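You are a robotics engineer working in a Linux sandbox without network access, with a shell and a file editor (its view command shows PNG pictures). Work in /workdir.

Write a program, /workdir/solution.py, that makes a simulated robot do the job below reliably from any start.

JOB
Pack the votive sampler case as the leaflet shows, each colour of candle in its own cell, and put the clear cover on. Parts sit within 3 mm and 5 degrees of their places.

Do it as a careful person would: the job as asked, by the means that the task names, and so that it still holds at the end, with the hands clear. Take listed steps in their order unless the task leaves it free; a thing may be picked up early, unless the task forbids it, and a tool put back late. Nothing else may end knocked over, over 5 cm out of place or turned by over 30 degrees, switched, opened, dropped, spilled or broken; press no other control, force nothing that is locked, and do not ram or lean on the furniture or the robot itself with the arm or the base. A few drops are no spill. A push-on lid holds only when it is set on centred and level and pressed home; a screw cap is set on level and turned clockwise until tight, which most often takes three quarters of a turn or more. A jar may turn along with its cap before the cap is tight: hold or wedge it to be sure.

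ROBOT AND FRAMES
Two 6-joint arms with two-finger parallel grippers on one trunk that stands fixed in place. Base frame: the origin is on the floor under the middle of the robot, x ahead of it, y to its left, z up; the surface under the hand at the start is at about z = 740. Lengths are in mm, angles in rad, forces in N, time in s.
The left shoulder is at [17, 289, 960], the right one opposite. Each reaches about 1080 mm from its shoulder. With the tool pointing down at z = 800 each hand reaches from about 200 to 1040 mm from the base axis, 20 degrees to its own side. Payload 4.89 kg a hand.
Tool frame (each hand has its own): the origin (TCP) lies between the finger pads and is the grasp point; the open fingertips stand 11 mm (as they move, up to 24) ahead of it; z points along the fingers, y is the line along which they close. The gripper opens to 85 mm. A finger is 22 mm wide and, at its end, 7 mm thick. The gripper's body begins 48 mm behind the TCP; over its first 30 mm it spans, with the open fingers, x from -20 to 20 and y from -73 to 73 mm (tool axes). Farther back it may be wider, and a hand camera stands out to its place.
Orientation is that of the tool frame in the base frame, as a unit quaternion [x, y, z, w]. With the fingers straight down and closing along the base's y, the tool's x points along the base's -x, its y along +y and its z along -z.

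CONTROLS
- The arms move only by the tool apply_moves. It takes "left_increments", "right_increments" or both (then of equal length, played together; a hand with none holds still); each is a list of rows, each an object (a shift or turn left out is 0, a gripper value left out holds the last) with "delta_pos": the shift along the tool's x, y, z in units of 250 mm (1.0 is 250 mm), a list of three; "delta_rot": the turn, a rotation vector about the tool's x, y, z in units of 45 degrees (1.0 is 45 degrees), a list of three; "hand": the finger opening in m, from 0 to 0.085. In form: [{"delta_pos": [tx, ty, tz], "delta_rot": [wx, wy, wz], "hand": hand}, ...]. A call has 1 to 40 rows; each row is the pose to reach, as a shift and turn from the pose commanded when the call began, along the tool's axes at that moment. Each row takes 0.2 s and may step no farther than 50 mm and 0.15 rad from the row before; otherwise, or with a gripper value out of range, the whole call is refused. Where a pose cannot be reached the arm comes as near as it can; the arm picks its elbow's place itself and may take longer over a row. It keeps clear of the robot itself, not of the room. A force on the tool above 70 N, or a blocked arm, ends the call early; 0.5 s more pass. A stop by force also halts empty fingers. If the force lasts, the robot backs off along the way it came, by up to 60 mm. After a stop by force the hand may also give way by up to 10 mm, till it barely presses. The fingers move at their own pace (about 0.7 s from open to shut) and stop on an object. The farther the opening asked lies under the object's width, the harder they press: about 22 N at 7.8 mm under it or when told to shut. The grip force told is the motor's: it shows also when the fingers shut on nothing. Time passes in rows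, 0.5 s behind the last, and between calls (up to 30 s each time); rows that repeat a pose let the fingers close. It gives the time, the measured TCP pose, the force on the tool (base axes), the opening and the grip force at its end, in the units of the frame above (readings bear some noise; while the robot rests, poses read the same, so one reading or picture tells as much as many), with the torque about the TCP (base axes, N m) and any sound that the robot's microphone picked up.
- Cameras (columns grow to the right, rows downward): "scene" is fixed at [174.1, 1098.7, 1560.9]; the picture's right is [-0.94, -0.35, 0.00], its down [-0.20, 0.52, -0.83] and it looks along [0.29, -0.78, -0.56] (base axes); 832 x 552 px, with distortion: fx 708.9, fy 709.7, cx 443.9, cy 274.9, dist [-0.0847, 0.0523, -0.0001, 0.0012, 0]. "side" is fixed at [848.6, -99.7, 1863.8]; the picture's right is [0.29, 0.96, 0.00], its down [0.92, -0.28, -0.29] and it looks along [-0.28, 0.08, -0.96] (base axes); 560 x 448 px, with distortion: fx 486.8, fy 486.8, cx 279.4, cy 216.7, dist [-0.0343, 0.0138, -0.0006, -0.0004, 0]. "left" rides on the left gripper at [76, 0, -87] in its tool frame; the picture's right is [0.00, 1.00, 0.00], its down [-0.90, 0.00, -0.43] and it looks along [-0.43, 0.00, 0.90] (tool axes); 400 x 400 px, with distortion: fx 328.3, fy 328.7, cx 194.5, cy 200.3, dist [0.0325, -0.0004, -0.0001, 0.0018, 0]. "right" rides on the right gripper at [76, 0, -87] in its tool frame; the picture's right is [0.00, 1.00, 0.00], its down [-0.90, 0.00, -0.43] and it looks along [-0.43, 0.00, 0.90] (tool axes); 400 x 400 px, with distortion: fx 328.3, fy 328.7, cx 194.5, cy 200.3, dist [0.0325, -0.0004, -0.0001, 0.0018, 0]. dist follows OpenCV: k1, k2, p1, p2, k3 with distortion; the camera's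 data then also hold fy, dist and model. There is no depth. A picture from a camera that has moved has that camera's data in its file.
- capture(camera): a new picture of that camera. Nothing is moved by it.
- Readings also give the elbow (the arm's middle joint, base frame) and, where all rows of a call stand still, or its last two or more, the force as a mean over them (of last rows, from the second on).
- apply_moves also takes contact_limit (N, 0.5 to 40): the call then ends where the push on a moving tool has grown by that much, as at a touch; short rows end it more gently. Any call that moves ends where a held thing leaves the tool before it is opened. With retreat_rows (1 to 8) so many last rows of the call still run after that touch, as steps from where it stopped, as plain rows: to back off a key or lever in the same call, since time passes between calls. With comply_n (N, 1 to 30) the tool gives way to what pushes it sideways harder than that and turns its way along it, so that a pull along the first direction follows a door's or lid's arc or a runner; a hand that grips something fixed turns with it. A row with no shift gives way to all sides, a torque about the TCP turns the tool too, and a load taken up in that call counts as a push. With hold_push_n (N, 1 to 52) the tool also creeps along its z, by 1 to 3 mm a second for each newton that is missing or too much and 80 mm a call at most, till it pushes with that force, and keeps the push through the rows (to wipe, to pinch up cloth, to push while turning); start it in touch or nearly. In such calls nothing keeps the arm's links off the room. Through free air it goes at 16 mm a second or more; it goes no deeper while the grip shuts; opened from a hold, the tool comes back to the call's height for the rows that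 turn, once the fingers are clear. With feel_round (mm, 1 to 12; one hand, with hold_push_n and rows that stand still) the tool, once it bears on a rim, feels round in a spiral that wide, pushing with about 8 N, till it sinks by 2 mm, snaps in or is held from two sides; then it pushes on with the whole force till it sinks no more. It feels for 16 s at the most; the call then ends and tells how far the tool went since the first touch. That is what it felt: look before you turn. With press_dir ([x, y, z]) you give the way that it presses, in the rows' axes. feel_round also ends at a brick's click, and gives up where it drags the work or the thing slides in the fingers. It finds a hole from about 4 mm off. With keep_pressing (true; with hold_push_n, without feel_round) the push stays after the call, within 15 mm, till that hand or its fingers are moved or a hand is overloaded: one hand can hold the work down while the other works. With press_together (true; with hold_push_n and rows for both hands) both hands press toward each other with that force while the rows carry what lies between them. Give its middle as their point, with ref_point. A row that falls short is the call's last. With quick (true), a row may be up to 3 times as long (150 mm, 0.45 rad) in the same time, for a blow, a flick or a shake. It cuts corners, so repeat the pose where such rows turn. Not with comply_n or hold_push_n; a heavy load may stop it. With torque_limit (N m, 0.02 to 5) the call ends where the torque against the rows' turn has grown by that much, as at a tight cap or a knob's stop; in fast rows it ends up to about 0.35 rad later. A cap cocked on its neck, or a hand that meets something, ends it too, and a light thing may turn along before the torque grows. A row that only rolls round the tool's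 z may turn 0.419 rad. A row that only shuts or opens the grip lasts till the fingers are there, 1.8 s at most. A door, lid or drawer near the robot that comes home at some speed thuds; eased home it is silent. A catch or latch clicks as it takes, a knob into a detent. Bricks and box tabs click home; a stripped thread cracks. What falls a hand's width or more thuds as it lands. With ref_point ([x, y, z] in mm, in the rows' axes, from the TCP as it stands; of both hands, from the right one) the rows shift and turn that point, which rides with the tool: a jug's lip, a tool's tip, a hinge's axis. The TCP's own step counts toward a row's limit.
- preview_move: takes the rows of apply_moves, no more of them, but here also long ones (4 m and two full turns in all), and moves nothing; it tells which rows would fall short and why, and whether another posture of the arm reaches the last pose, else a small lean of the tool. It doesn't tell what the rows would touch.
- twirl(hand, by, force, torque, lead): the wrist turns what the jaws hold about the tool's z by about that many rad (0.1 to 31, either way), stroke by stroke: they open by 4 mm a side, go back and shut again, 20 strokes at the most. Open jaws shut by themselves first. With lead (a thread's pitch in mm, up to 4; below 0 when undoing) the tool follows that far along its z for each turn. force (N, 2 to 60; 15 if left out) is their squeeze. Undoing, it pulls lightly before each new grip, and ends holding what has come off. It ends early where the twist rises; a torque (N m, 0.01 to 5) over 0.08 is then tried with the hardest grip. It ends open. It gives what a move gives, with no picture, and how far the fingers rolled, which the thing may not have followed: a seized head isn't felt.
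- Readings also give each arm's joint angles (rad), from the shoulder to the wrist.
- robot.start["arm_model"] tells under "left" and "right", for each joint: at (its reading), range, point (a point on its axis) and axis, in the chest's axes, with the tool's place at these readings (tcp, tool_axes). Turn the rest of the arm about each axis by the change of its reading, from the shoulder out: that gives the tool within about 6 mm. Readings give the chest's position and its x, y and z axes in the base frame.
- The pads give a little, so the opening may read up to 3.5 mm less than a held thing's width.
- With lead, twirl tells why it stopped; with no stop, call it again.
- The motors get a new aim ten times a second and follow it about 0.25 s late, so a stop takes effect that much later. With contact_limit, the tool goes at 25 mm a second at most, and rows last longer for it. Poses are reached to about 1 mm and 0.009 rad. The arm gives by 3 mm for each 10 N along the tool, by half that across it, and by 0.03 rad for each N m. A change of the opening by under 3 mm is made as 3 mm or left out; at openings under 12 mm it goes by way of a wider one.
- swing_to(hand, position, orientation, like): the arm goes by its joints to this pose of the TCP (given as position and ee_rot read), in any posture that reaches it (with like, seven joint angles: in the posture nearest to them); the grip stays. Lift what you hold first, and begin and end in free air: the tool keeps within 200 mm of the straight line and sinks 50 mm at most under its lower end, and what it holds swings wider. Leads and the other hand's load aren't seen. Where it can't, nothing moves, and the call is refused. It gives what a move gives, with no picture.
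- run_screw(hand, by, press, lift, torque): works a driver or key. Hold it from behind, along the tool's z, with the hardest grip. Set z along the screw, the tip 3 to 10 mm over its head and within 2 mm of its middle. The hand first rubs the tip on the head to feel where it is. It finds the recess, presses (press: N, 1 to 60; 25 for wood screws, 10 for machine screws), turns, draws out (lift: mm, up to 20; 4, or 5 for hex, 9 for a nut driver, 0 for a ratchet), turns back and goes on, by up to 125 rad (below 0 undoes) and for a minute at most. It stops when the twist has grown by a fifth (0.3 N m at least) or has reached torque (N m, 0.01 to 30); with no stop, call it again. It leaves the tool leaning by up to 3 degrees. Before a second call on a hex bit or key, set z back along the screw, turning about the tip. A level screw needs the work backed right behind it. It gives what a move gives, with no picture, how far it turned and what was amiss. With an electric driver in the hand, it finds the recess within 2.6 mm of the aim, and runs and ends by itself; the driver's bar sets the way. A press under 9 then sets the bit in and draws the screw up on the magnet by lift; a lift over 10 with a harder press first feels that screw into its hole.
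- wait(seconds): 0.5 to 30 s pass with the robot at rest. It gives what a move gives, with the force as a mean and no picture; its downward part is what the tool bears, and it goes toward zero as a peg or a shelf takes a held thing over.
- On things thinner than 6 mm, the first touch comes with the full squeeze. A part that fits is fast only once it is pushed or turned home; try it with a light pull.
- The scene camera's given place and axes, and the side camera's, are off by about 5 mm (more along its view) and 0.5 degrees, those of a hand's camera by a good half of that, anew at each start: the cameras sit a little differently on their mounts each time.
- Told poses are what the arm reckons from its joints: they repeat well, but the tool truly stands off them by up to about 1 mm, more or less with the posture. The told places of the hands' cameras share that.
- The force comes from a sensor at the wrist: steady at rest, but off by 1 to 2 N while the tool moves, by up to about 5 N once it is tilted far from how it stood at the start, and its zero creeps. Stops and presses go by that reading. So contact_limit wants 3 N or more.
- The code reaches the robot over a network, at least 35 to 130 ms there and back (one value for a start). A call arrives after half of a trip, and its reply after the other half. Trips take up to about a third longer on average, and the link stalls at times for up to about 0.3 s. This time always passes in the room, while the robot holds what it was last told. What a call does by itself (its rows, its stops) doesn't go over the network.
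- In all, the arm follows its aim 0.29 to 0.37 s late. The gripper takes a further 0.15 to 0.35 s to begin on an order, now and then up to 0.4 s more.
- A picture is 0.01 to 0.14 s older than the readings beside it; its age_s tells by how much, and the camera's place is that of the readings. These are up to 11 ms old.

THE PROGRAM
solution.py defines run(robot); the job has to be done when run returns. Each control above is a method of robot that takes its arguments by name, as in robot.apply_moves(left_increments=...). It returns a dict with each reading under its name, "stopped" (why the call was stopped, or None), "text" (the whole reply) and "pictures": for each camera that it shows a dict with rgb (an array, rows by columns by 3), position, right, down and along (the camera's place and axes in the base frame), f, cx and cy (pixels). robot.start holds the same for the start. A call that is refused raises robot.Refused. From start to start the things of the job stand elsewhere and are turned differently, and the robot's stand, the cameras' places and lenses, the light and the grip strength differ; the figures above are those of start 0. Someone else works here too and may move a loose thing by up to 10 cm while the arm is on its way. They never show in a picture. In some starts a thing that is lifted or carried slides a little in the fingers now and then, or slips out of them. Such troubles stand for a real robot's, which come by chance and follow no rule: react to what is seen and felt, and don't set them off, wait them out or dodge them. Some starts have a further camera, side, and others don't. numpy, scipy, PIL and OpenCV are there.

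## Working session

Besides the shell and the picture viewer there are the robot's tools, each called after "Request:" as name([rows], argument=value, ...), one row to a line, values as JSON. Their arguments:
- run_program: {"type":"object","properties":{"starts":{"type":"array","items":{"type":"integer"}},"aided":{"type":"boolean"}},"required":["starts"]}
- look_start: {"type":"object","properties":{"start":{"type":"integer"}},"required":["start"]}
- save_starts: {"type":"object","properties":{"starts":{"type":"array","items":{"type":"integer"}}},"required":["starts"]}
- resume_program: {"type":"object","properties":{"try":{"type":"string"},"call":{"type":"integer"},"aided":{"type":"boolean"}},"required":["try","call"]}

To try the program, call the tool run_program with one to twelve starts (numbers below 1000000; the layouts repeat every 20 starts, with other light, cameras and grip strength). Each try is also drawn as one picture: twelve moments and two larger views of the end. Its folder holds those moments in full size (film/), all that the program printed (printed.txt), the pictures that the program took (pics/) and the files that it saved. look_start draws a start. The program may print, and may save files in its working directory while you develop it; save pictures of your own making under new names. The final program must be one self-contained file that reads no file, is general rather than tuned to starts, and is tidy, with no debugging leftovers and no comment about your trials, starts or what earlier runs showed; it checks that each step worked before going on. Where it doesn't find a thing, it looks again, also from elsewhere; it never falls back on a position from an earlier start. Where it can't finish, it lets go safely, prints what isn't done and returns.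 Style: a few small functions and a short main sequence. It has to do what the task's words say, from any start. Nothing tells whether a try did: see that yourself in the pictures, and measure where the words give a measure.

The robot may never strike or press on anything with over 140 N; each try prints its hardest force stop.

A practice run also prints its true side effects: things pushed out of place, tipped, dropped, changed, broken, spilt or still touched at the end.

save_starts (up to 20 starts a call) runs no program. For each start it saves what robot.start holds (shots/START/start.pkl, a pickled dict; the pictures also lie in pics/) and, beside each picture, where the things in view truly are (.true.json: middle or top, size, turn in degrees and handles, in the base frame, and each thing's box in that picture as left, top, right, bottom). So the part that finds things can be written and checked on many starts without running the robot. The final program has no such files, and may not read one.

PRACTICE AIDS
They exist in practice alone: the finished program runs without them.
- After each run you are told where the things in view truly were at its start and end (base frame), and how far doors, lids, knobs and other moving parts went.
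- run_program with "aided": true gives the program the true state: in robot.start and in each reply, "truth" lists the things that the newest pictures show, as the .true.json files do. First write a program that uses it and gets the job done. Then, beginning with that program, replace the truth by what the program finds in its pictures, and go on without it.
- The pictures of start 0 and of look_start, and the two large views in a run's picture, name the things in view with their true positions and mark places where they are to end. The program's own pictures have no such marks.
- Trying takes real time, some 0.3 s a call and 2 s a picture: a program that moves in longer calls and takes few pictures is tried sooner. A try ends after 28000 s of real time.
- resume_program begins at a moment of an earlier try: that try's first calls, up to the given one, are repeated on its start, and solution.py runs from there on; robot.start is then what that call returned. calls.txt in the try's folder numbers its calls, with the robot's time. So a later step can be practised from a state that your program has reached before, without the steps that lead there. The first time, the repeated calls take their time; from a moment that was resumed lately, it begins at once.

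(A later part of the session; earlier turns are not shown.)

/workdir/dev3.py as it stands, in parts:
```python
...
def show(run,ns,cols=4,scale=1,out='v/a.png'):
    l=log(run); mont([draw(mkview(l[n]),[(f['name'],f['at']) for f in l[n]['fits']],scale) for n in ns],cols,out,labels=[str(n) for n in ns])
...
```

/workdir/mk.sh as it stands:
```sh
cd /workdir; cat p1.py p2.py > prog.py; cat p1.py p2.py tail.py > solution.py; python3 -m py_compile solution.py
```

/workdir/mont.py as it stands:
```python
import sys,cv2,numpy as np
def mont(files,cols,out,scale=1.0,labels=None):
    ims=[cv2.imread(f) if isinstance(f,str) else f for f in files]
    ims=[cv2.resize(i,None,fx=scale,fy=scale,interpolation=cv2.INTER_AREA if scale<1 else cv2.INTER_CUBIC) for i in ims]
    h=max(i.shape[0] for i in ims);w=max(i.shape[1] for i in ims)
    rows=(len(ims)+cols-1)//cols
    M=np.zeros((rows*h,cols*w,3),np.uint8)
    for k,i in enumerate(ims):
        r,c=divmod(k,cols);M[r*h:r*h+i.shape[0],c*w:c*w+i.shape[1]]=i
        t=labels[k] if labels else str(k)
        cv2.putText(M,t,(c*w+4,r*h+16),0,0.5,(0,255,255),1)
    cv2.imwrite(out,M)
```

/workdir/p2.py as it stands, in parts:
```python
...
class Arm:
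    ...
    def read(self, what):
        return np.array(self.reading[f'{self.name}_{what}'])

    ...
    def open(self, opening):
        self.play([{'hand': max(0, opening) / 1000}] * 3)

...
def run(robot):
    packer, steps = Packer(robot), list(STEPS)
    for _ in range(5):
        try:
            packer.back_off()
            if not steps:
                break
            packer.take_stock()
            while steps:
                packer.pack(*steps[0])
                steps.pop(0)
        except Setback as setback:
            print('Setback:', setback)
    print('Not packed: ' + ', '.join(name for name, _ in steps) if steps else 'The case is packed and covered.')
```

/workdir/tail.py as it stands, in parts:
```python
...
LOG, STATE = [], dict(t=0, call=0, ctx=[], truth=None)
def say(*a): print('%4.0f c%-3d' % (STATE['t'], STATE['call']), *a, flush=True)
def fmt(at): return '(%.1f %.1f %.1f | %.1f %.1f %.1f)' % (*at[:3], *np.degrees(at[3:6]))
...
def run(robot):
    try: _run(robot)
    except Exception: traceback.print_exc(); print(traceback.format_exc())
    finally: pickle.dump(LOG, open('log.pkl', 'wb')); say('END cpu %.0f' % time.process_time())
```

Request:
run_program(starts=[41,44,46,47], aided=true)

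```text
start 41: the program ran to its end; ended at 902 s after 563 calls; force stops 0; side effects: none; picture: runs/012_start41/film.png
truly, at the start (base frame, mm): sampler case middle [468.0, 1.0, 757.0], turned -8.0 degrees; long divider middle [809.0, 320.0, 760.0], turned -90.0 degrees; short divider middle [769.0, 386.0, 760.0], turned -90.0 degrees; short divider middle [769.0, 254.0, 760.0], turned -90.0 degrees; short divider middle [729.0, 320.0, 760.0], turned -90.0 degrees; votive glass middle [639.0, 423.0, 760.0], turned -155.0 degrees; votive candle middle [643.0, -228.0, 767.0], turned -120.0 degrees; votive glass middle [655.0, 160.0, 760.0], turned 61.0 degrees; votive candle middle [509.0, -142.0, 767.0], turned -143.0 degrees; votive glass middle [628.0, 253.0, 760.0], turned 180.0 degrees; votive candle middle [572.0, -190.0, 767.0], turned 86.0 degrees; votive glass middle [395.0, 350.0, 760.0], turned 149.0 degrees; votive candle middle [692.0, -373.0, 767.0], turned 164.0 degrees; votive glass middle [881.0, 226.0, 760.0], turned 45.0 degrees; votive candle middle [355.0, -163.0, 767.0], turned 161.0 degrees; votive glass middle [550.0, 258.0, 760.0], turned 130.0 degrees
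truly, at the end (base frame, mm): sampler case middle [470.0, 1.0, 757.0], turned -9.0 degrees; long divider middle [470.0, 0.0, 759.0], turned 171.0 degrees; short divider middle [529.0, -8.0, 759.0], turned 81.0 degrees; short divider middle [412.0, 10.0, 759.0], turned 81.0 degrees; short divider middle [470.0, 0.0, 759.0], turned 81.0 degrees; votive glass middle [495.0, -33.0, 765.0], turned 136.0 degrees; votive candle middle [388.0, 44.0, 777.0], turned -84.0 degrees; votive glass middle [445.0, 34.0, 765.0], turned 22.0 degrees; votive candle middle [446.0, 34.0, 777.0], turned -122.0 degrees; votive glass middle [562.0, 17.0, 765.0], turned 126.0 degrees; votive candle middle [504.0, 25.0, 777.0], turned 108.0 degrees; votive glass middle [436.0, -23.0, 765.0], turned 80.0 degrees; votive candle middle [563.0, 16.0, 777.0], turned -144.0 degrees; votive glass middle [380.0, -15.0, 765.0], turned 6.0 degrees; votive candle middle [378.0, -15.0, 777.0], turned -177.0 degrees; votive glass middle [505.0, 25.0, 765.0], turned 75.0 degrees
.8 -455.4 740.0 | -45.0 0.0 0.0) q0.66 d[-0.  -0.6  0.   0.   0. ]
 809 c508    feel -0.2  F[-0.4  0.9 -1. ]
 814 c511 picked jar right (832.3 -451.7 867.0 | -45.2 -14.3 -0.0) 41.5
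 823 c514    feel 5.1 touch F[-0.1  0.3 -0.2]
 826 c516 set down (694.2 -340.7 867.2 | 0.1 -14.5 -0.2)
 830 c519    #110 jar (699.9 -341.0 740.0 | 0.1 0.0 0.0) q0.74 d[-0.3  0.1  0.   0.   0. ]
 831 c521    #111 jar (700.5 -340.8 740.0 | 0.1 0.0 0.0) q0.63 d[0.6 0.1 0.  0.  0. ]
 836 c523    feel -0.1  F[-0.5  0.2 -0.7]
 839 c525 picked jar right (700.6 -340.8 870.4 | -0.3 -0.0 -0.1) 41.5
 844 c528    #112 jar (437.6 -23.2 890.0 | 36.5 0.0 -0.0) q0.70 d[-0.4  0.2  0.   0.   0. ]
 844 c528    #112 jar (437.3 -23.3 890.5 | 36.5 -0.4 -0.0) q0.77 d[-0.7  0.3  0.5  0.  -0.4]
 844 c528    #112 case (470.0 0.3 740.0 | -8.8 0.0 0.0) q0.80 d[-0.2 -0.3  0.  -0.1  0. ] err [-0.4 -0.5  0. ] tilt 0
 848 c530    feel 0.3  F[-0.3  0.9 -1.6]
 848 c531    #113 jar (554.2 -41.6 787.3 | 36.4 -0.2 0.1) q0.67 d[ 0.5 -0.2 -0.   0.   0. ]
 848 c531    #113 jar (557.0 -39.5 788.9 | 36.4 -6.0 0.1) q0.69 d[ 4.  -0.2  1.6  0.  -5.8]
 848 c531    #113 case (470.0 0.4 740.0 | -8.7 0.0 0.0) q0.76 d[0.1 0.  0.  0.1 0. ] err [-0.4 -0.5  0. ] tilt 0
 853 c533    feel 4.9 touch F[ 0.4  0.9 -0.6]
 856 c536    #114 jar (552.7 -42.8 745.0 | 36.4 0.0 0.0) q0.71 d[-0.3  0.4  0.   0.   0. ]
 856 c536 seated jar True [-0.3 -0.7]
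 862 c540    #115 cover (751.5 -46.2 740.0 | 88.4 0.0 0.0) q0.81 d[1.2 0.7 0.  2.6 0. ]
 864 c542    #116 cover (751.5 -47.1 740.0 | 88.5 0.0 0.0) q0.83 d[-0.9  0.   0.   0.1  0. ]
 868 c544    feel -1.2  F[-0.3  1.3 -0.6]
 871 c546 picked cover right (751.5 -47.2 913.2 | 88.4 0.2 0.2) 13.7
 877 c549    #117 cover (430.9 7.3 846.9 | -9.1 -0.2 -0.0) q0.30 d[ 0.2  0.  -0.   0.   0. ]
 877 c549    #117 cover (431.7 7.0 844.8 | -9.1 0.9 -0.0) q0.50 d[ 1.1 -0.1 -2.1  0.   1.1]
 877 c549    #117 case (470.2 0.6 740.0 | -8.7 0.0 0.0) q0.81 d[0.2 0.3 0.  0.  0. ] err [ 0.3 -0.4  0. ] tilt 0
 882 c552    feel 0.1  F[-0.3  0.8 -3.6]
 882 c553    #118 cover (470.6 0.8 787.1 | -8.6 -0.2 0.0) q0.35 d[-0.1 -0.   0.   0.   0. ]
 882 c553    #118 cover (478.9 -0.6 783.8 | -8.6 -4.1 0.0) q0.53 d[ 8.3 -0.1 -3.3  0.  -4. ]
 882 c553    #118 case (470.3 0.6 740.0 | -8.7 0.0 0.0) q0.75 d[ 0.  0.  0. -0.  0.] err [ 0.3 -0.3  0. ] tilt 0
 886 c554    feel 5.1 touch F[ 0.   1.2 -2.4]
 896 c560    feel 6.0 touch F[0.2 1.3 0.8]
 897 c561 seated cover True [-0.  -0.2]
The case is packed and covered.
 902 c563 END cpu 18

start 44: the program ran to its end; ended at 934 s after 583 calls; force stops 0; side effects: none; picture: runs/012_start44/film.png
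truly, at the start (base frame, mm): sampler case middle [551.0, 10.0, 757.0], turned -90.0 degrees; long divider middle [759.0, 320.0, 760.0], turned -90.0 degrees; short divider middle [719.0, 386.0, 760.0], turned -90.0 degrees; short divider middle [719.0, 254.0, 760.0], turned -90.0 degrees; short divider middle [679.0, 320.0, 760.0], turned -90.0 degrees; votive glass middle [414.0, 270.0, 760.0], turned 116.0 degrees; votive candle middle [760.0, -311.0, 767.0], turned 0.0 degrees; votive glass middle [686.0, 503.0, 760.0], turned 111.0 degrees; votive candle middle [600.0, -495.0, 767.0], turned -106.0 degrees; votive glass middle [558.0, 337.0, 760.0], turned -78.0 degrees; votive candle middle [543.0, -220.0, 767.0], turned 87.0 degrees; votive glass middle [410.0, 484.0, 760.0], turned 79.0 degrees; votive candle middle [562.0, -343.0, 767.0], turned -83.0 degrees; votive glass middle [399.0, 13.0, 760.0], turned 61.0 degrees; votive candle middle [711.0, -374.0, 767.0], turned -100.0 degrees; votive glass middle [833.0, 288.0, 760.0], turned 23.0 degrees
truly, at the end (base frame, mm): sampler case middle [553.0, 9.0, 757.0], turned -90.0 degrees; long divider middle [553.0, 9.0, 759.0], turned -90.0 degrees; short divider middle [552.0, -50.0, 759.0], turned 180.0 degrees; short divider middle [553.0, 68.0, 759.0], turned 0.0 degrees; short divider middle [553.0, 9.0, 759.0], turned 180.0 degrees; votive glass middle [583.0, 39.0, 765.0], turned 72.0 degrees; votive candle middle [582.0, 98.0, 777.0], turned 45.0 degrees; votive glass middle [523.0, -20.0, 765.0], turned 50.0 degrees; votive candle middle [583.0, 39.0, 777.0], turned 30.0 degrees; votive glass middle [582.0, -19.0, 765.0], turned -123.0 degrees; votive candle middle [582.0, -21.0, 777.0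], turned 131.0 degrees; votive glass middle [523.0, 39.0, 765.0], turned 4.0 degrees; votive candle middle [582.0, -80.0, 777.0], turned -38.0 degrees; votive glass middle [582.0, 99.0, 765.0], turned 45.0 degrees; votive candle middle [523.0, 97.0, 777.0], turned -40.0 degrees; votive glass middle [582.0, -79.0, 765.0], turned -22.0 degrees
553.7 9.0 740.0 | -90.2 0.0 0.0) q0.71 d[-0.1 -0.   0.  -0.1  0. ] err [ 0.5 -0.5  0. ] tilt 0
 853 c534    feel 4.9 touch F[-0.1 -0.7  1.2]
 856 c537    #113 white (523.8 -19.9 750.0 | 45.2 0.0 0.0) q0.84 d[-0.6  0.1  0.   0.   0. ]
 856 c537 seated white True [-0.6 -0.4]
 863 c541    #114 jar (660.2 -197.8 740.0 | 15.0 0.0 0.0) q0.72 d[0.1 0.5 0.  0.  0. ]
 864 c543    #115 jar (661.3 -197.7 740.0 | 15.0 0.0 0.0) q0.67 d[ 1.1 -0.2  0.   0.   0. ]
 869 c545    feel 0.0  F[-0.1 -0.2 -0.1]
 873 c547 picked jar right (661.7 -197.4 870.0 | 14.6 -0.1 0.2) 42.2
 875 c549    #116 jar (524.5 -19.2 889.5 | 45.0 0.3 -0.2) q0.65 d[0.2 0.4 0.  0.  0. ]
 875 c549    #116 jar (523.9 -19.7 891.0 | 45.0 -0.9 -0.2) q0.70 d[-0.5  0.5  1.5  0.  -1.2]
 875 c549    #116 case (554.0 8.8 740.0 | -90.1 0.0 0.0) q0.81 d[0.2 0.3 0.  0.  0. ] err [ 0.5 -0.8  0. ] tilt 0
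 881 c552    feel 0.6  F[ 0.3 -0.8 -0.1]
 881 c553    #117 jar (524.6 -79.2 787.6 | 44.7 -0.1 -0.1) q0.60 d[ 0.2  0.  -0.   0.   0. ]
 881 c553    #117 jar (524.2 -79.6 791.8 | 44.7 -5.2 -0.1) q0.52 d[-0.4  0.   4.2  0.  -5.1]
 881 c553    #117 case (554.0 9.1 740.0 | -90.2 0.0 0.0) q0.75 d[-0.4  0.   0.  -0.   0. ] err [ 0.8 -0.6  0. ] tilt 0
 884 c554    feel 4.7 touch F[-0.1 -0.7  0.9]
 888 c557    #118 jar (523.5 -79.6 745.0 | 45.1 0.0 0.0) q0.67 d[-0.5  0.2  0.   0.   0. ]
 888 c557 seated jar True [ 0.3 -0.7]
 899 c562    #119 cover (708.4 43.2 740.0 | -87.0 0.0 0.0) q0.81 d[-1.  -1.   0.   2.6  0. ]
 900 c564    #120 cover (708.3 43.2 740.0 | -87.0 0.0 0.0) q0.86 d[ 0.  -0.1  0.   0.   0. ]
 903 c565    feel -0.5  F[ 0.   0.2 -0.3]
 906 c567 picked cover left (708.6 43.4 914.1 | -87.2 0.1 0.1) 13.7
 909 c569    #121 cover (553.8 47.8 846.5 | -89.8 -0.6 -0.4) q0.35 d[0.1 0.2 0.  0.  0. ]
 909 c569    #121 cover (553.4 43.7 842.6 | -89.8 -0.5 -0.4) q0.47 d[ 4.2 -0.2 -4.   0.   0.1]
 909 c569    #121 case (552.3 8.6 740.0 | -90.3 0.0 0.0) q0.92 d[ 0.5 -1.7  0.  -0.1  0. ] err [ 0.4 -0.7  0. ] tilt 0
 914 c572    feel -0.1  F[-0.1  0.4 -2.9]
 914 c573    #122 cover (552.7 8.9 786.9 | -90.3 0.2 0.2) q0.35 d[0.1 0.1 0.  0.  0. ]
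 914 c573    #122 cover (552.8 5.5 783.2 | -90.3 0.3 0.2) q0.47 d[ 3.6  0.1 -3.7  0.   0.1]
 914 c573    #122 case (552.5 8.6 740.0 | -90.2 0.0 0.0) q0.89 d[-0.   0.2  0.   0.1  0. ] err [ 0.4 -0.5  0. ] tilt 0
 917 c574    feel 4.8 touch F[ 0.1  0.3 -2.4]
 926 c579    feel 6.6 touch F[0.  0.4 1.1]
 929 c581 seated cover True [ 1.1 -1.5]
The case is packed and covered.
 934 c583 END cpu 17

start 46: the program ran to its end; ended at 971 s after 619 calls; force stops 0; side effects: none; picture: runs/012_start46/film.png
truly, at the start (base frame, mm): sampler case middle [707.0, 1.0, 757.0], turned -90.0 degrees; long divider middle [865.0, 285.0, 760.0], turned -86.0 degrees; short divider middle [820.0, 348.0, 760.0], turned -86.0 degrees; short divider middle [829.0, 216.0, 760.0], turned -86.0 degrees; short divider middle [785.0, 279.0, 760.0], turned -86.0 degrees; votive glass middle [537.0, 204.0, 760.0], turned 62.0 degrees; votive candle middle [520.0, -142.0, 767.0], turned -101.0 degrees; votive glass middle [679.0, 189.0, 760.0], turned 80.0 degrees; votive candle middle [846.0, -195.0, 767.0], turned 101.0 degrees; votive glass middle [610.0, 370.0, 760.0], turned -90.0 degrees; votive candle middle [603.0, -83.0, 767.0], turned -85.0 degrees; votive glass middle [899.0, 468.0, 760.0], turned -173.0 degrees; votive candle middle [464.0, -309.0, 767.0], turned 100.0 degrees; votive glass middle [679.0, 380.0, 760.0], turned 174.0 degrees; votive candle middle [759.0, -439.0, 767.0], turned -63.0 degrees; votive glass middle [497.0, 32.0, 760.0], turned 112.0 degrees
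truly, at the end (base frame, mm): sampler case middle [708.0, 1.0, 757.0], turned -90.0 degrees; long divider middle [708.0, 1.0, 759.0], turned -90.0 degrees; short divider middle [708.0, -58.0, 759.0], turned 180.0 degrees; short divider middle [708.0, 60.0, 759.0], turned 0.0 degrees; short divider middle [707.0, 1.0, 759.0], turned 0.0 degrees; votive glass middle [737.0, 31.0, 765.0], turned 31.0 degrees; votive candle middle [737.0, 89.0, 777.0], turned -71.0 degrees; votive glass middle [736.0, 90.0, 765.0], turned 50.0 degrees; votive candle middle [737.0, 31.0, 777.0], turned 85.0 degrees; votive glass middle [737.0, -86.0, 765.0], turned -136.0 degrees; votive candle middle [736.0, -29.0, 777.0], turned -55.0 degrees; votive glass middle [678.0, 31.0, 765.0], turned 128.0 degrees; votive candle middle [736.0, -88.0, 777.0], turned 145.0 degrees; votive glass middle [678.0, 89.0, 765.0], turned 114.0 degrees; votive candle middle [679.0, 89.0, 777.0], turned 12.0 degrees; votive glass middle [737.0, -28.0, 765.0], turned 98.0 degrees
60.0 0.0 0.0) q0.66 d[0.3 0.  0.  0.  0. ]
 880 c564    feel -0.2  F[-1.4  0.5 -0.5]
 884 c566 picked jar right (770.8 -499.1 863.0 | -60.0 -25.9 0.3) 41.6
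 892 c568    feel 4.9 touch F[0.1 0.7 0. ]
 895 c570 set down (667.5 -361.5 862.9 | -14.3 -26.2 -0.1)
 898 c573    #124 jar (675.7 -363.6 740.0 | -14.3 0.0 0.0) q0.75 d[-1.3 -0.1  0.   0.   0. ]
 900 c575    #125 jar (676.0 -364.0 740.0 | -14.3 0.0 0.0) q0.63 d[ 0.4 -0.2  0.   0.   0. ]
 904 c577    feel 0.1  F[-0.5  0.4  0.6]
 908 c579 picked jar right (676.8 -363.5 870.2 | -14.2 0.2 0.4) 41.6
 913 c582    #126 jar (679.4 -28.2 889.8 | 44.9 0.0 -0.1) q0.64 d[0.1 0.2 0.  0.  0. ]
 913 c582    #126 jar (679.6 -28.0 888.8 | 44.9 1.3 -0.1) q0.67 d[ 0.4  0.2 -1.   0.   1.3]
 913 c582    #126 case (707.6 0.7 740.0 | -89.9 0.0 0.0) q0.80 d[ 0.1 -0.1  0.   0.1  0. ] err [-0.5  0.   0. ] tilt 0
 917 c584    feel -0.9  F[-0.3 -0.7  0.3]
 917 c585    #127 jar (678.3 -87.6 786.1 | 44.9 -0.0 0.0) q0.59 d[ 0.3  0.1 -0.   0.   0. ]
 917 c585    #127 jar (677.6 -88.2 789.2 | 44.9 -3.4 0.0) q0.63 d[-0.6  0.2  3.1  0.  -3.4]
 917 c585    #127 case (707.7 1.2 740.0 | -90.0 0.0 0.0) q0.73 d[-0.5  0.   0.  -0.   0. ] err [-0.1  0.4  0. ] tilt 0
 920 c586    feel 5.0 touch F[-0.8 -0.8  1.6]
 923 c589    #128 jar (678.0 -88.0 745.0 | 44.9 0.0 0.0) q0.65 d[-1.1 -0.7  0.   0.   0. ]
 923 c589 seated jar True [ 0.7 -0.2]
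 930 c593    #129 cover (859.5 -9.7 740.0 | 90.1 0.0 0.0) q0.81 d[ 1.9 -0.7  0.   1.4  0. ]
 932 c596    #130 cover (859.5 -11.1 740.0 | 90.1 0.0 0.0) q0.84 d[-1.4 -0.   0.   0.   0. ]
 936 c598    feel 0.1  F[-0.4 -0.2  0.5]
 941 c601 picked cover right (859.8 -10.8 914.1 | 89.9 -0.2 -0.2) 13.6
 944 c604    #131 cover (708.6 -38.3 846.3 | 90.5 0.2 -0.1) q0.10 d[ 0.1 -0.1  0.   0.   0. ]
 944 c604    #131 cover (708.2 -36.0 844.3 | 90.5 0.9 -0.1) q0.47 d[ 2.4  0.4 -2.   0.   0.6]
 944 c604    #131 case (707.6 0.9 740.0 | -90.0 0.0 0.0) q0.92 d[ 0.3 -0.1  0.  -0.1  0. ] err [-0.1  0.4  0. ] tilt 0
 950 c607    feel 0.3  F[-0.2 -0.6 -2.7]
 950 c608    #132 cover (708.3 0.2 787.3 | 89.9 0.2 -0.2) q0.10 d[ 0.1 -0.2 -0.   0.   0. ]
 950 c608    #132 cover (707.9 2.3 785.2 | 89.9 1.0 -0.2) q0.45 d[ 2.1  0.2 -2.1  0.   0.8]
 950 c608    #132 case (707.5 0.9 740.0 | -90.0 0.0 0.0) q0.85 d[ 0. -0.  0.  0.  0.] err [-0.1  0.5  0. ] tilt 0
 954 c610    feel 4.8 touch F[-0.5 -0.4 -0.9]
 964 c616    feel 6.4 touch F[-0.6 -0.2  1.2]
 965 c617 seated cover True [-0.5  0.7]
The case is packed and covered.
 971 c619 END cpu 23

start 47: the program ran to its end; ended at 773 s after 500 calls; force stops 0; side effects: none; picture: runs/012_start47/film.png
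truly, at the start (base frame, mm): sampler case middle [712.0, 33.0, 757.0], turned 88.0 degrees; long divider middle [979.0, 341.0, 760.0], turned -79.0 degrees; short divider middle [927.0, 398.0, 760.0], turned -79.0 degrees; short divider middle [953.0, 269.0, 760.0], turned -79.0 degrees; short divider middle [901.0, 325.0, 760.0], turned -79.0 degrees; votive glass middle [583.0, -33.0, 760.0], turned 85.0 degrees; votive candle middle [685.0, -354.0, 767.0], turned 81.0 degrees; votive glass middle [679.0, 262.0, 760.0], turned 125.0 degrees; votive candle middle [710.0, -189.0, 767.0], turned 151.0 degrees; votive glass middle [502.0, 484.0, 760.0], turned -99.0 degrees; votive candle middle [794.0, -156.0, 767.0], turned -76.0 degrees; votive glass middle [538.0, 390.0, 760.0], turned 9.0 degrees; votive candle middle [784.0, -281.0, 767.0], turned -142.0 degrees; votive glass middle [754.0, 412.0, 760.0], turned -148.0 degrees; votive candle middle [645.0, -167.0, 767.0], turned 85.0 degrees; votive glass middle [679.0, 532.0, 760.0], turned 158.0 degrees
truly, at the end (base frame, mm): sampler case middle [712.0, 34.0, 757.0], turned 89.0 degrees; long divider middle [712.0, 33.0, 759.0], turned -91.0 degrees; short divider middle [711.0, -25.0, 759.0], turned -1.0 degrees; short divider middle [714.0, 93.0, 759.0], turned -1.0 degrees; short divider middle [713.0, 34.0, 759.0], turned -1.0 degrees; votive glass middle [743.0, 121.0, 765.0], turned 100.0 degrees; votive candle middle [685.0, -354.0, 767.0], turned 81.0 degrees; votive glass middle [741.0, 4.0, 765.0], turned 76.0 degrees; votive candle middle [710.0, -189.0, 767.0], turned 151.0 degrees; votive glass middle [446.0, 491.0, 763.0], turned -97.0 degrees; votive candle middle [794.0, -156.0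, 767.0], turned -76.0 degrees; votive glass middle [739.0, -55.0, 765.0], turned -53.0 degrees; votive candle middle [784.0, -281.0, 767.0], turned -142.0 degrees; votive glass middle [685.0, 123.0, 765.0], turned 150.0 degrees; votive candle middle [645.0, -167.0, 767.0], turned 85.0 degrees; votive glass middle [679.0, 532.0, 760.0], turned 158.0 degrees
3. ] tilt 90
 578 c366    #78 glass (442.3 485.7 740.0 | 30.0 0.0 0.0) q0.44 d[-2.3 -0.6  0.   0.   0. ] err [-5.8 -2.8 -3. ] tilt 90
Setback: the glass is not where it was
 628 c405 stock [ 328. -589.    0.] [1141.  632.    0.] [947. -52. 740.] [array([-1.4,  0.9, -2.7,  1. ,  0.3,  0.1]), array([ 5.2, -0.8, -1.9, -0.3,  0.5, -0.4])] case[711.  34.] long divider[711.  34.] short divider[710. -25.] short divider[710.  34.] short divider[711.  93.] glass[740.   5.] glass[742.  63.] glass[683. 123.] glass[742. 122.] glass[739. -54.] rack[942. 333.] cover[871.  10.] red[ 684. -353.] orange[ 709. -188.] yellow[ 794. -155.] green[ 784. -281.] blue[ 645. -166.] purple[ 804. -383.] white[ 698. -439.] glass[679. 533.] glass[445. 491.] jar[ 865. -204.]
 642 c410    #91 glass (440.3 491.4 740.0 | 30.0 0.0 0.0) q0.40 d[-4.4  2.7  0.   0.   0. ] err [-4.8  3.2 -3. ] tilt 90
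Setback: the glass is not where it was
 692 c449 stock [ 328. -589.    0.] [1144.  632.    0.] [950. -52. 740.] [array([-1.4,  0.9, -2.7,  1. ,  0.3,  0.1]), array([ 5.2, -0.8, -1.9, -0.3,  0.5, -0.4])] case[712.  34.] long divider[711.  33.] short divider[710. -25.] short divider[710.  34.] short divider[712.  93.] glass[740.   4.] glass[742.  63.] glass[684. 123.] glass[743. 122.] glass[739. -55.] rack[942. 334.] cover[870.  10.] red[ 684. -353.] orange[ 709. -188.] yellow[ 794. -155.] green[ 784. -281.] blue[ 645. -166.] purple[ 804. -383.] white[ 698. -439.] glass[679. 533.] glass[446. 491.] jar[ 865. -204.]
 707 c455    #104 glass (445.0 494.0 740.0 | 30.0 0.0 0.0) q0.41 d[0.3 2.9 0.  0.  0. ] err [ 0.7  3.1 -3. ] tilt 90
Setback: the glass is not where it was
 757 c494 stock [ 328. -589.    0.] [1144.  632.    0.] [950. -52. 740.] [array([-1.4,  0.9, -2.7,  1. ,  0.3,  0.1]), array([ 5.2, -0.8, -1.9, -0.3,  0.5, -0.4])] case[712.  34.] long divider[711.  34.] short divider[710. -25.] short divider[710.  34.] short divider[712.  93.] glass[741.   5.] glass[742.  63.] glass[684. 123.] glass[743. 122.] glass[739. -55.] rack[942. 334.] cover[871.  10.] red[ 684. -353.] orange[ 709. -188.] yellow[ 794. -155.] green[ 784. -281.] blue[ 645. -166.] purple[ 804. -383.] white[ 698. -439.] glass[679. 533.] glass[446. 491.] jar[ 865. -204.]
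 773 c500    #117 glass (440.4 492.0 740.0 | 30.0 0.0 0.0) q0.41 d[-4.6  3.8  0.   0.   0. ] err [-4.3  3.7 -3. ] tilt 90
Setback: the glass is not where it was
Not packed: glass, glass, red, orange, yellow, green, blue, purple, white, jar, cover
 773 c500 END cpu 34
```

```bash
cd /workdir && for r in runs/012*; do echo == $r; grep -E 'Setback|STOP|False|set down|tilt ([3-9]|[0-9][0-9])' $r/printed.txt | cut -c1-220 | head -14; done; grep -n -B14 -m1 'Setback' runs/012_start47/printed.txt | cut -c1-250; tail -n +1 runs/012_start47/calls.txt | sed -n '315,328p' | cut -c1-200
```

```text
== runs/012_start41
 826 c516 set down (694.2 -340.7 867.2 | 0.1 -14.5 -0.2)
== runs/012_start44
 655 c405 set down (624.5 -387.6 871.6 | -14.4 -14.2 0.1)
== runs/012_start46
Setback: the glass is not where it was
 771 c492 set down (646.7 -340.4 871.0 | 0.1 -14.5 -0.5)
 895 c570 set down (667.5 -361.5 862.9 | -14.3 -26.2 -0.1)
== runs/012_start47
 240 c148    #31 short divider (711.0 33.1 787.1 | -1.4 -0.3 -0.1) q1.00 d[ 0.   0.1 -0.   0.   0. ] err [-2.1  0.1  4.1] tilt 4
 240 c148    #31 short divider (711.4 33.1 789.7 | -1.4 -1.1 -0.1) q1.00 d[ 0.5  0.1  2.6  0.  -0.8] err [-1.9  0.1  6.7] tilt 4
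 250 c155    #32 short divider (648.8 35.2 908.1 | -1.3 0.2 -0.1) q0.94 d[-0.4 -0.1 -0.   0.   0. ] err [-1.2 -0.8  4.1] tilt 4
 250 c155    #32 short divider (649.7 35.1 910.6 | -1.3 -1.8 -0.1) q0.94 d[ 0.5 -0.1  2.5  0.  -2. ] err [-0.7 -0.8  6.6] tilt 4
 254 c158    #33 short divider (711.4 33.9 787.3 | -1.9 -0.1 -0.2) q0.98 d[0.3 0.1 0.  0.  0. ] err [-1.6 -0.1  4.3] tilt 4
 254 c158    #33 short divider (712.3 33.9 790.4 | -1.9 -1.9 -0.2) q0.98 d[ 1.1  0.1  3.1  0.  -1.8] err [-1.2 -0.1  7.3] tilt 4
 514 c322 !! STOP ['pack', 'pick'] stopped in row 5 (left hand): the held thing left the tool; the commanded pose is now the measured one [] (501.9 484.5 867.5 | 29.9 -0.3 -0.3) 36.0
Setback: the left arm stopped: stopped in row 5 (left hand): the held thing left the tool; the commanded pose is now the measured one
 574 c363    #77 glass (444.0 487.4 740.0 | 30.0 0.0 0.0) q0.52 d[-3.9 -2.5  0.   0.   0. ] err [-3.5 -2.2 -3. ] tilt 90
 578 c366    #78 glass (442.3 485.7 740.0 | 30.0 0.0 0.0) q0.44 d[-2.3 -0.6  0.   0.   0. ] err [-5.8 -2.8 -3. ] tilt 90
Setback: the glass is not where it was
 642 c410    #91 glass (440.3 491.4 740.0 | 30.0 0.0 0.0) q0.40 d[-4.4  2.7  0.   0.   0. ] err [-4.8  3.2 -3. ] tilt 90
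Setback: the glass is not where it was
 707 c455    #104 glass (445.0 494.0 740.0 | 30.0 0.0 0.0) q0.41 d[0.3 2.9 0.  0.  0. ] err [ 0.7  3.1 -3. ] tilt 90
130- 484 c301    #60 glass (684.5 63.1 892.5 | -46.8 -0.0 0.1) q0.87 d[-0.1  0.   0.   0.   0. ] err [-0.4 -0.4 -0.5] tilt 0
131- 484 c301    #60 glass (684.5 63.2 892.8 | -46.8 -0.6 0.1) q0.91 d[-0.1  0.2  0.3  0.  -0.6] err [-0.6 -0.2 -0.2] tilt 0
132- 484 c301    #60 case (711.4 34.1 740.0 | -91.3 0.0 0.0) q0.80 d[-0.2 -0.1  0.   0.   0. ] err [-0.5 -0.4  0. ] tilt 0
133- 492 c306    feel -0.3  F[-0.9  0.1 -0.6]
134- 492 c307    #61 glass (683.9 122.7 786.7 | -46.3 -0.0 0.1) q0.76 d[ 0.2  0.1 -0.   0.   0. ] err [ 0.2 -0.3 -0.3] tilt 0
135- 492 c307    #61 glass (684.0 122.5 787.2 | -46.3 -0.6 0.1) q0.84 d[ 0.3 -0.   0.5  0.  -0.6] err [ 0.1 -0.4  0.2] tilt 0
136- 492 c307    #61 case (711.4 33.8 740.0 | -91.3 0.0 0.0) q0.79 d[ 0.2 -0.   0.   0.   0. ] err [-0.3 -0.6  0. ] tilt 0
137- 494 c308    feel 4.7 touch F[-0.3 -0.4  0.5]
138- 498 c311    #62 glass (683.8 123.2 745.0 | -46.3 0.0 0.0) q0.93 d[-0.4  0.2  0.   0.   0. ] err [-1.  -0.7  0. ] tilt 0
139- 498 c311 seated glass True [-0.2 -0.1]
140- 505 c315    #63 glass (501.6 483.8 740.0 | 30.0 0.0 0.0) q0.91 d[-0.8 -0.6  0.   0.   0. ] err [-0.4  0.   0. ] tilt 0
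141- 508 c318    #64 glass (501.8 483.8 740.0 | 30.0 0.0 0.0) q0.94 d[ 0.2 -0.1  0.   0.   0. ] err [-0.2 -0.1  0. ] tilt 0
142- 511 c320    feel -0.2  F[-0.1 -0.3  0.1]
143- 514 c322 !! STOP ['pack', 'pick'] stopped in row 5 (left hand): the held thing left the tool; the commanded pose is now the measured one [] (501.9 484.5 867.5 | 29.9 -0.3 -0.3) 36.0
144:Setback: the left arm stopped: stopped in row 5 (left hand): the held thing left the tool; the commanded pose is now the measured one
315 505.0 s capture
316 506.5 s apply_moves
317 507.8 s apply_moves
318 507.8 s capture
319 509.2 s apply_moves
320 511.3 s apply_moves
321 513.2 s apply_moves
322 514.4 s apply_moves
323 517.1 s apply_moves
324 519.0 s apply_moves
325 520.7 s apply_moves
326 520.8 s capture
327 523.2 s apply_moves
328 523.3 s capture
```

```bash
cd /workdir && python3 - <<'EOF'
s=open('tail.py').read()
s=s.replace("def say(*a): print('%4.0f c%-3d' % (STATE['t'], STATE['call']), *a, flush=True)","TRACE = []\ndef say(*a): TRACE.append(' '.join(map(str, ['%4.0f c%-3d' % (STATE['t'], STATE['call']), *a])))\n_print = print\ndef print(*a): say('PRINT', *a); _print(*[str(x)[:90] for x in a])")
s=s.replace("traceback.print_exc(); print(traceback.format_exc())","say(traceback.format_exc()); _print(traceback.format_exc()[-600:])")
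s=s.replace("say('END cpu %.0f' % time.process_time())","say('END cpu %.0f' % time.process_time()); open('trace.txt', 'w').write('\\n'.join(TRACE) + '\\n')")
s=s.replace("for _ in range(5)","for _ in range(5)")
open('tail.py','w').write(s)
EOF
sed -i 's/    for _ in range(5):$/    for _ in range(4):/' p2.py; sh mk.sh; sed -n '/Setback: the glass/,+0p' runs/012_start46/printed.txt; grep -B4 'Setback' runs/012_start46/printed.txt | cut -c1-200; sed -n '/#30 short/,/#34 short/p' runs/012_start47/printed.txt | cut -c1-170; ls runs/012_start47/film; OMP_NUM_THREADS=1 python3 -c "
from dev3 import *
show('012_start47',[64,65,66,77,78,31,32,33])"
```

```text
Setback: the glass is not where it was
 397 c247    #50 glass (737.6 -27.3 745.0 | -44.8 0.0 0.0) q0.92 d[-0.6  0.3  0.   0.   0. ] err [-0.   0.9  0. ] tilt 0
 397 c247 seated glass True [-0.4  0.4]
 403 c250    #51 glass (609.7 370.0 740.0 | 15.0 0.0 0.0) q0.95 d[ 0.6 -0.3  0.   0.   0. ] err [-0.2  0.1  0. ] tilt 0
 404 c252    #52 glass (609.5 370.8 740.0 | 15.0 0.0 0.0) q0.20 d[0.  0.8 0.  0.  0. ]
Setback: the glass is not where it was
 234 c143    #30 short divider (647.7 35.5 908.0 | -1.5 -0.2 -0.2) q0.93 d[-0.3  0.1  0.   0.   0. ] err [-1.4 -0.5  2. ] tilt 2
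 234 c143    #30 short divider (647.2 35.5 912.4 | -1.5 1.1 -0.2) q0.94 d[-0.8  0.   4.4  0.   1.3] err [-1.5 -0.5  6.4] tilt 2
 234 c143    #30 case (710.6 33.8 740.0 | -91.7 0.0 0.0) q0.90 d[-0.3  0.4  0.  -0.2  0. ] err [-1.4 -0.3  0. ] tilt 0
 240 c147    feel 0.2  F[ 0.3 -0.5 -0.6]
 240 c148    #31 short divider (711.0 33.1 787.1 | -1.4 -0.3 -0.1) q1.00 d[ 0.   0.1 -0.   0.   0. ] err [-2.1  0.1  4.1] tilt 4
 240 c148    #31 short divider (711.4 33.1 789.7 | -1.4 -1.1 -0.1) q1.00 d[ 0.5  0.1  2.6  0.  -0.8] err [-1.9  0.1  6.7] tilt 4
 240 c148    #31 case (710.6 33.8 740.0 | -91.7 0.0 0.0) q0.82 d[-0. -0.  0.  0.  0.] err [-1.4 -0.3  0. ] tilt 0
 243 c150    feel 32.0 touch F[ 0.2 -0.8 -0.5]
 250 c155    #32 short divider (648.8 35.2 908.1 | -1.3 0.2 -0.1) q0.94 d[-0.4 -0.1 -0.   0.   0. ] err [-1.2 -0.8  4.1] tilt 4
 250 c155    #32 short divider (649.7 35.1 910.6 | -1.3 -1.8 -0.1) q0.94 d[ 0.5 -0.1  2.5  0.  -2. ] err [-0.7 -0.8  6.6] tilt 4
 250 c155    #32 case (711.2 33.9 740.0 | -91.8 0.0 0.0) q0.90 d[-0.2  0.6  0.  -0.1  0. ] err [-0.8 -0.1  0. ] tilt 0
 254 c157    feel 0.3  F[-0.2 -0.3 -0.2]
 254 c158    #33 short divider (711.4 33.9 787.3 | -1.9 -0.1 -0.2) q0.98 d[0.3 0.1 0.  0.  0. ] err [-1.6 -0.1  4.3] tilt 4
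 254 c158    #33 short divider (712.3 33.9 790.4 | -1.9 -1.9 -0.2) q0.98 d[ 1.1  0.1  3.1  0.  -1.8] err [-1.2 -0.1  7.3] tilt 4
 254 c158    #33 case (711.1 33.9 740.0 | -91.8 0.0 0.0) q0.85 d[-0. -0.  0. -0.  0.] err [-0.9 -0.1  0. ] tilt 0
 257 c160    feel 20.1 touch F[-0.3 -0.2 -2.3]
 270 c168    feel 4.7  F[-2.2  0.2  9.9]
 277 c172    feel 4.6  F[-1.8  0.   9.2]
 280 c174 seated short divider True [ 0.1 -1.1]
 287 c178    #34 short divider (927.7 398.4 746.0 | -78.6 0.0 0.0) q0.97 d[ 0.1 -0.2  0.   0.1  0. ] err [-0.4 -0.2  0. ] tilt 0
00_0s.png
01_25s.png
02_63s.png
03_95s.png
04_142s.png
05_182s.png
06_251s.png
07_312s.png
08_432s.png
09_535s.png
10_705s.png
11_773s.png
```

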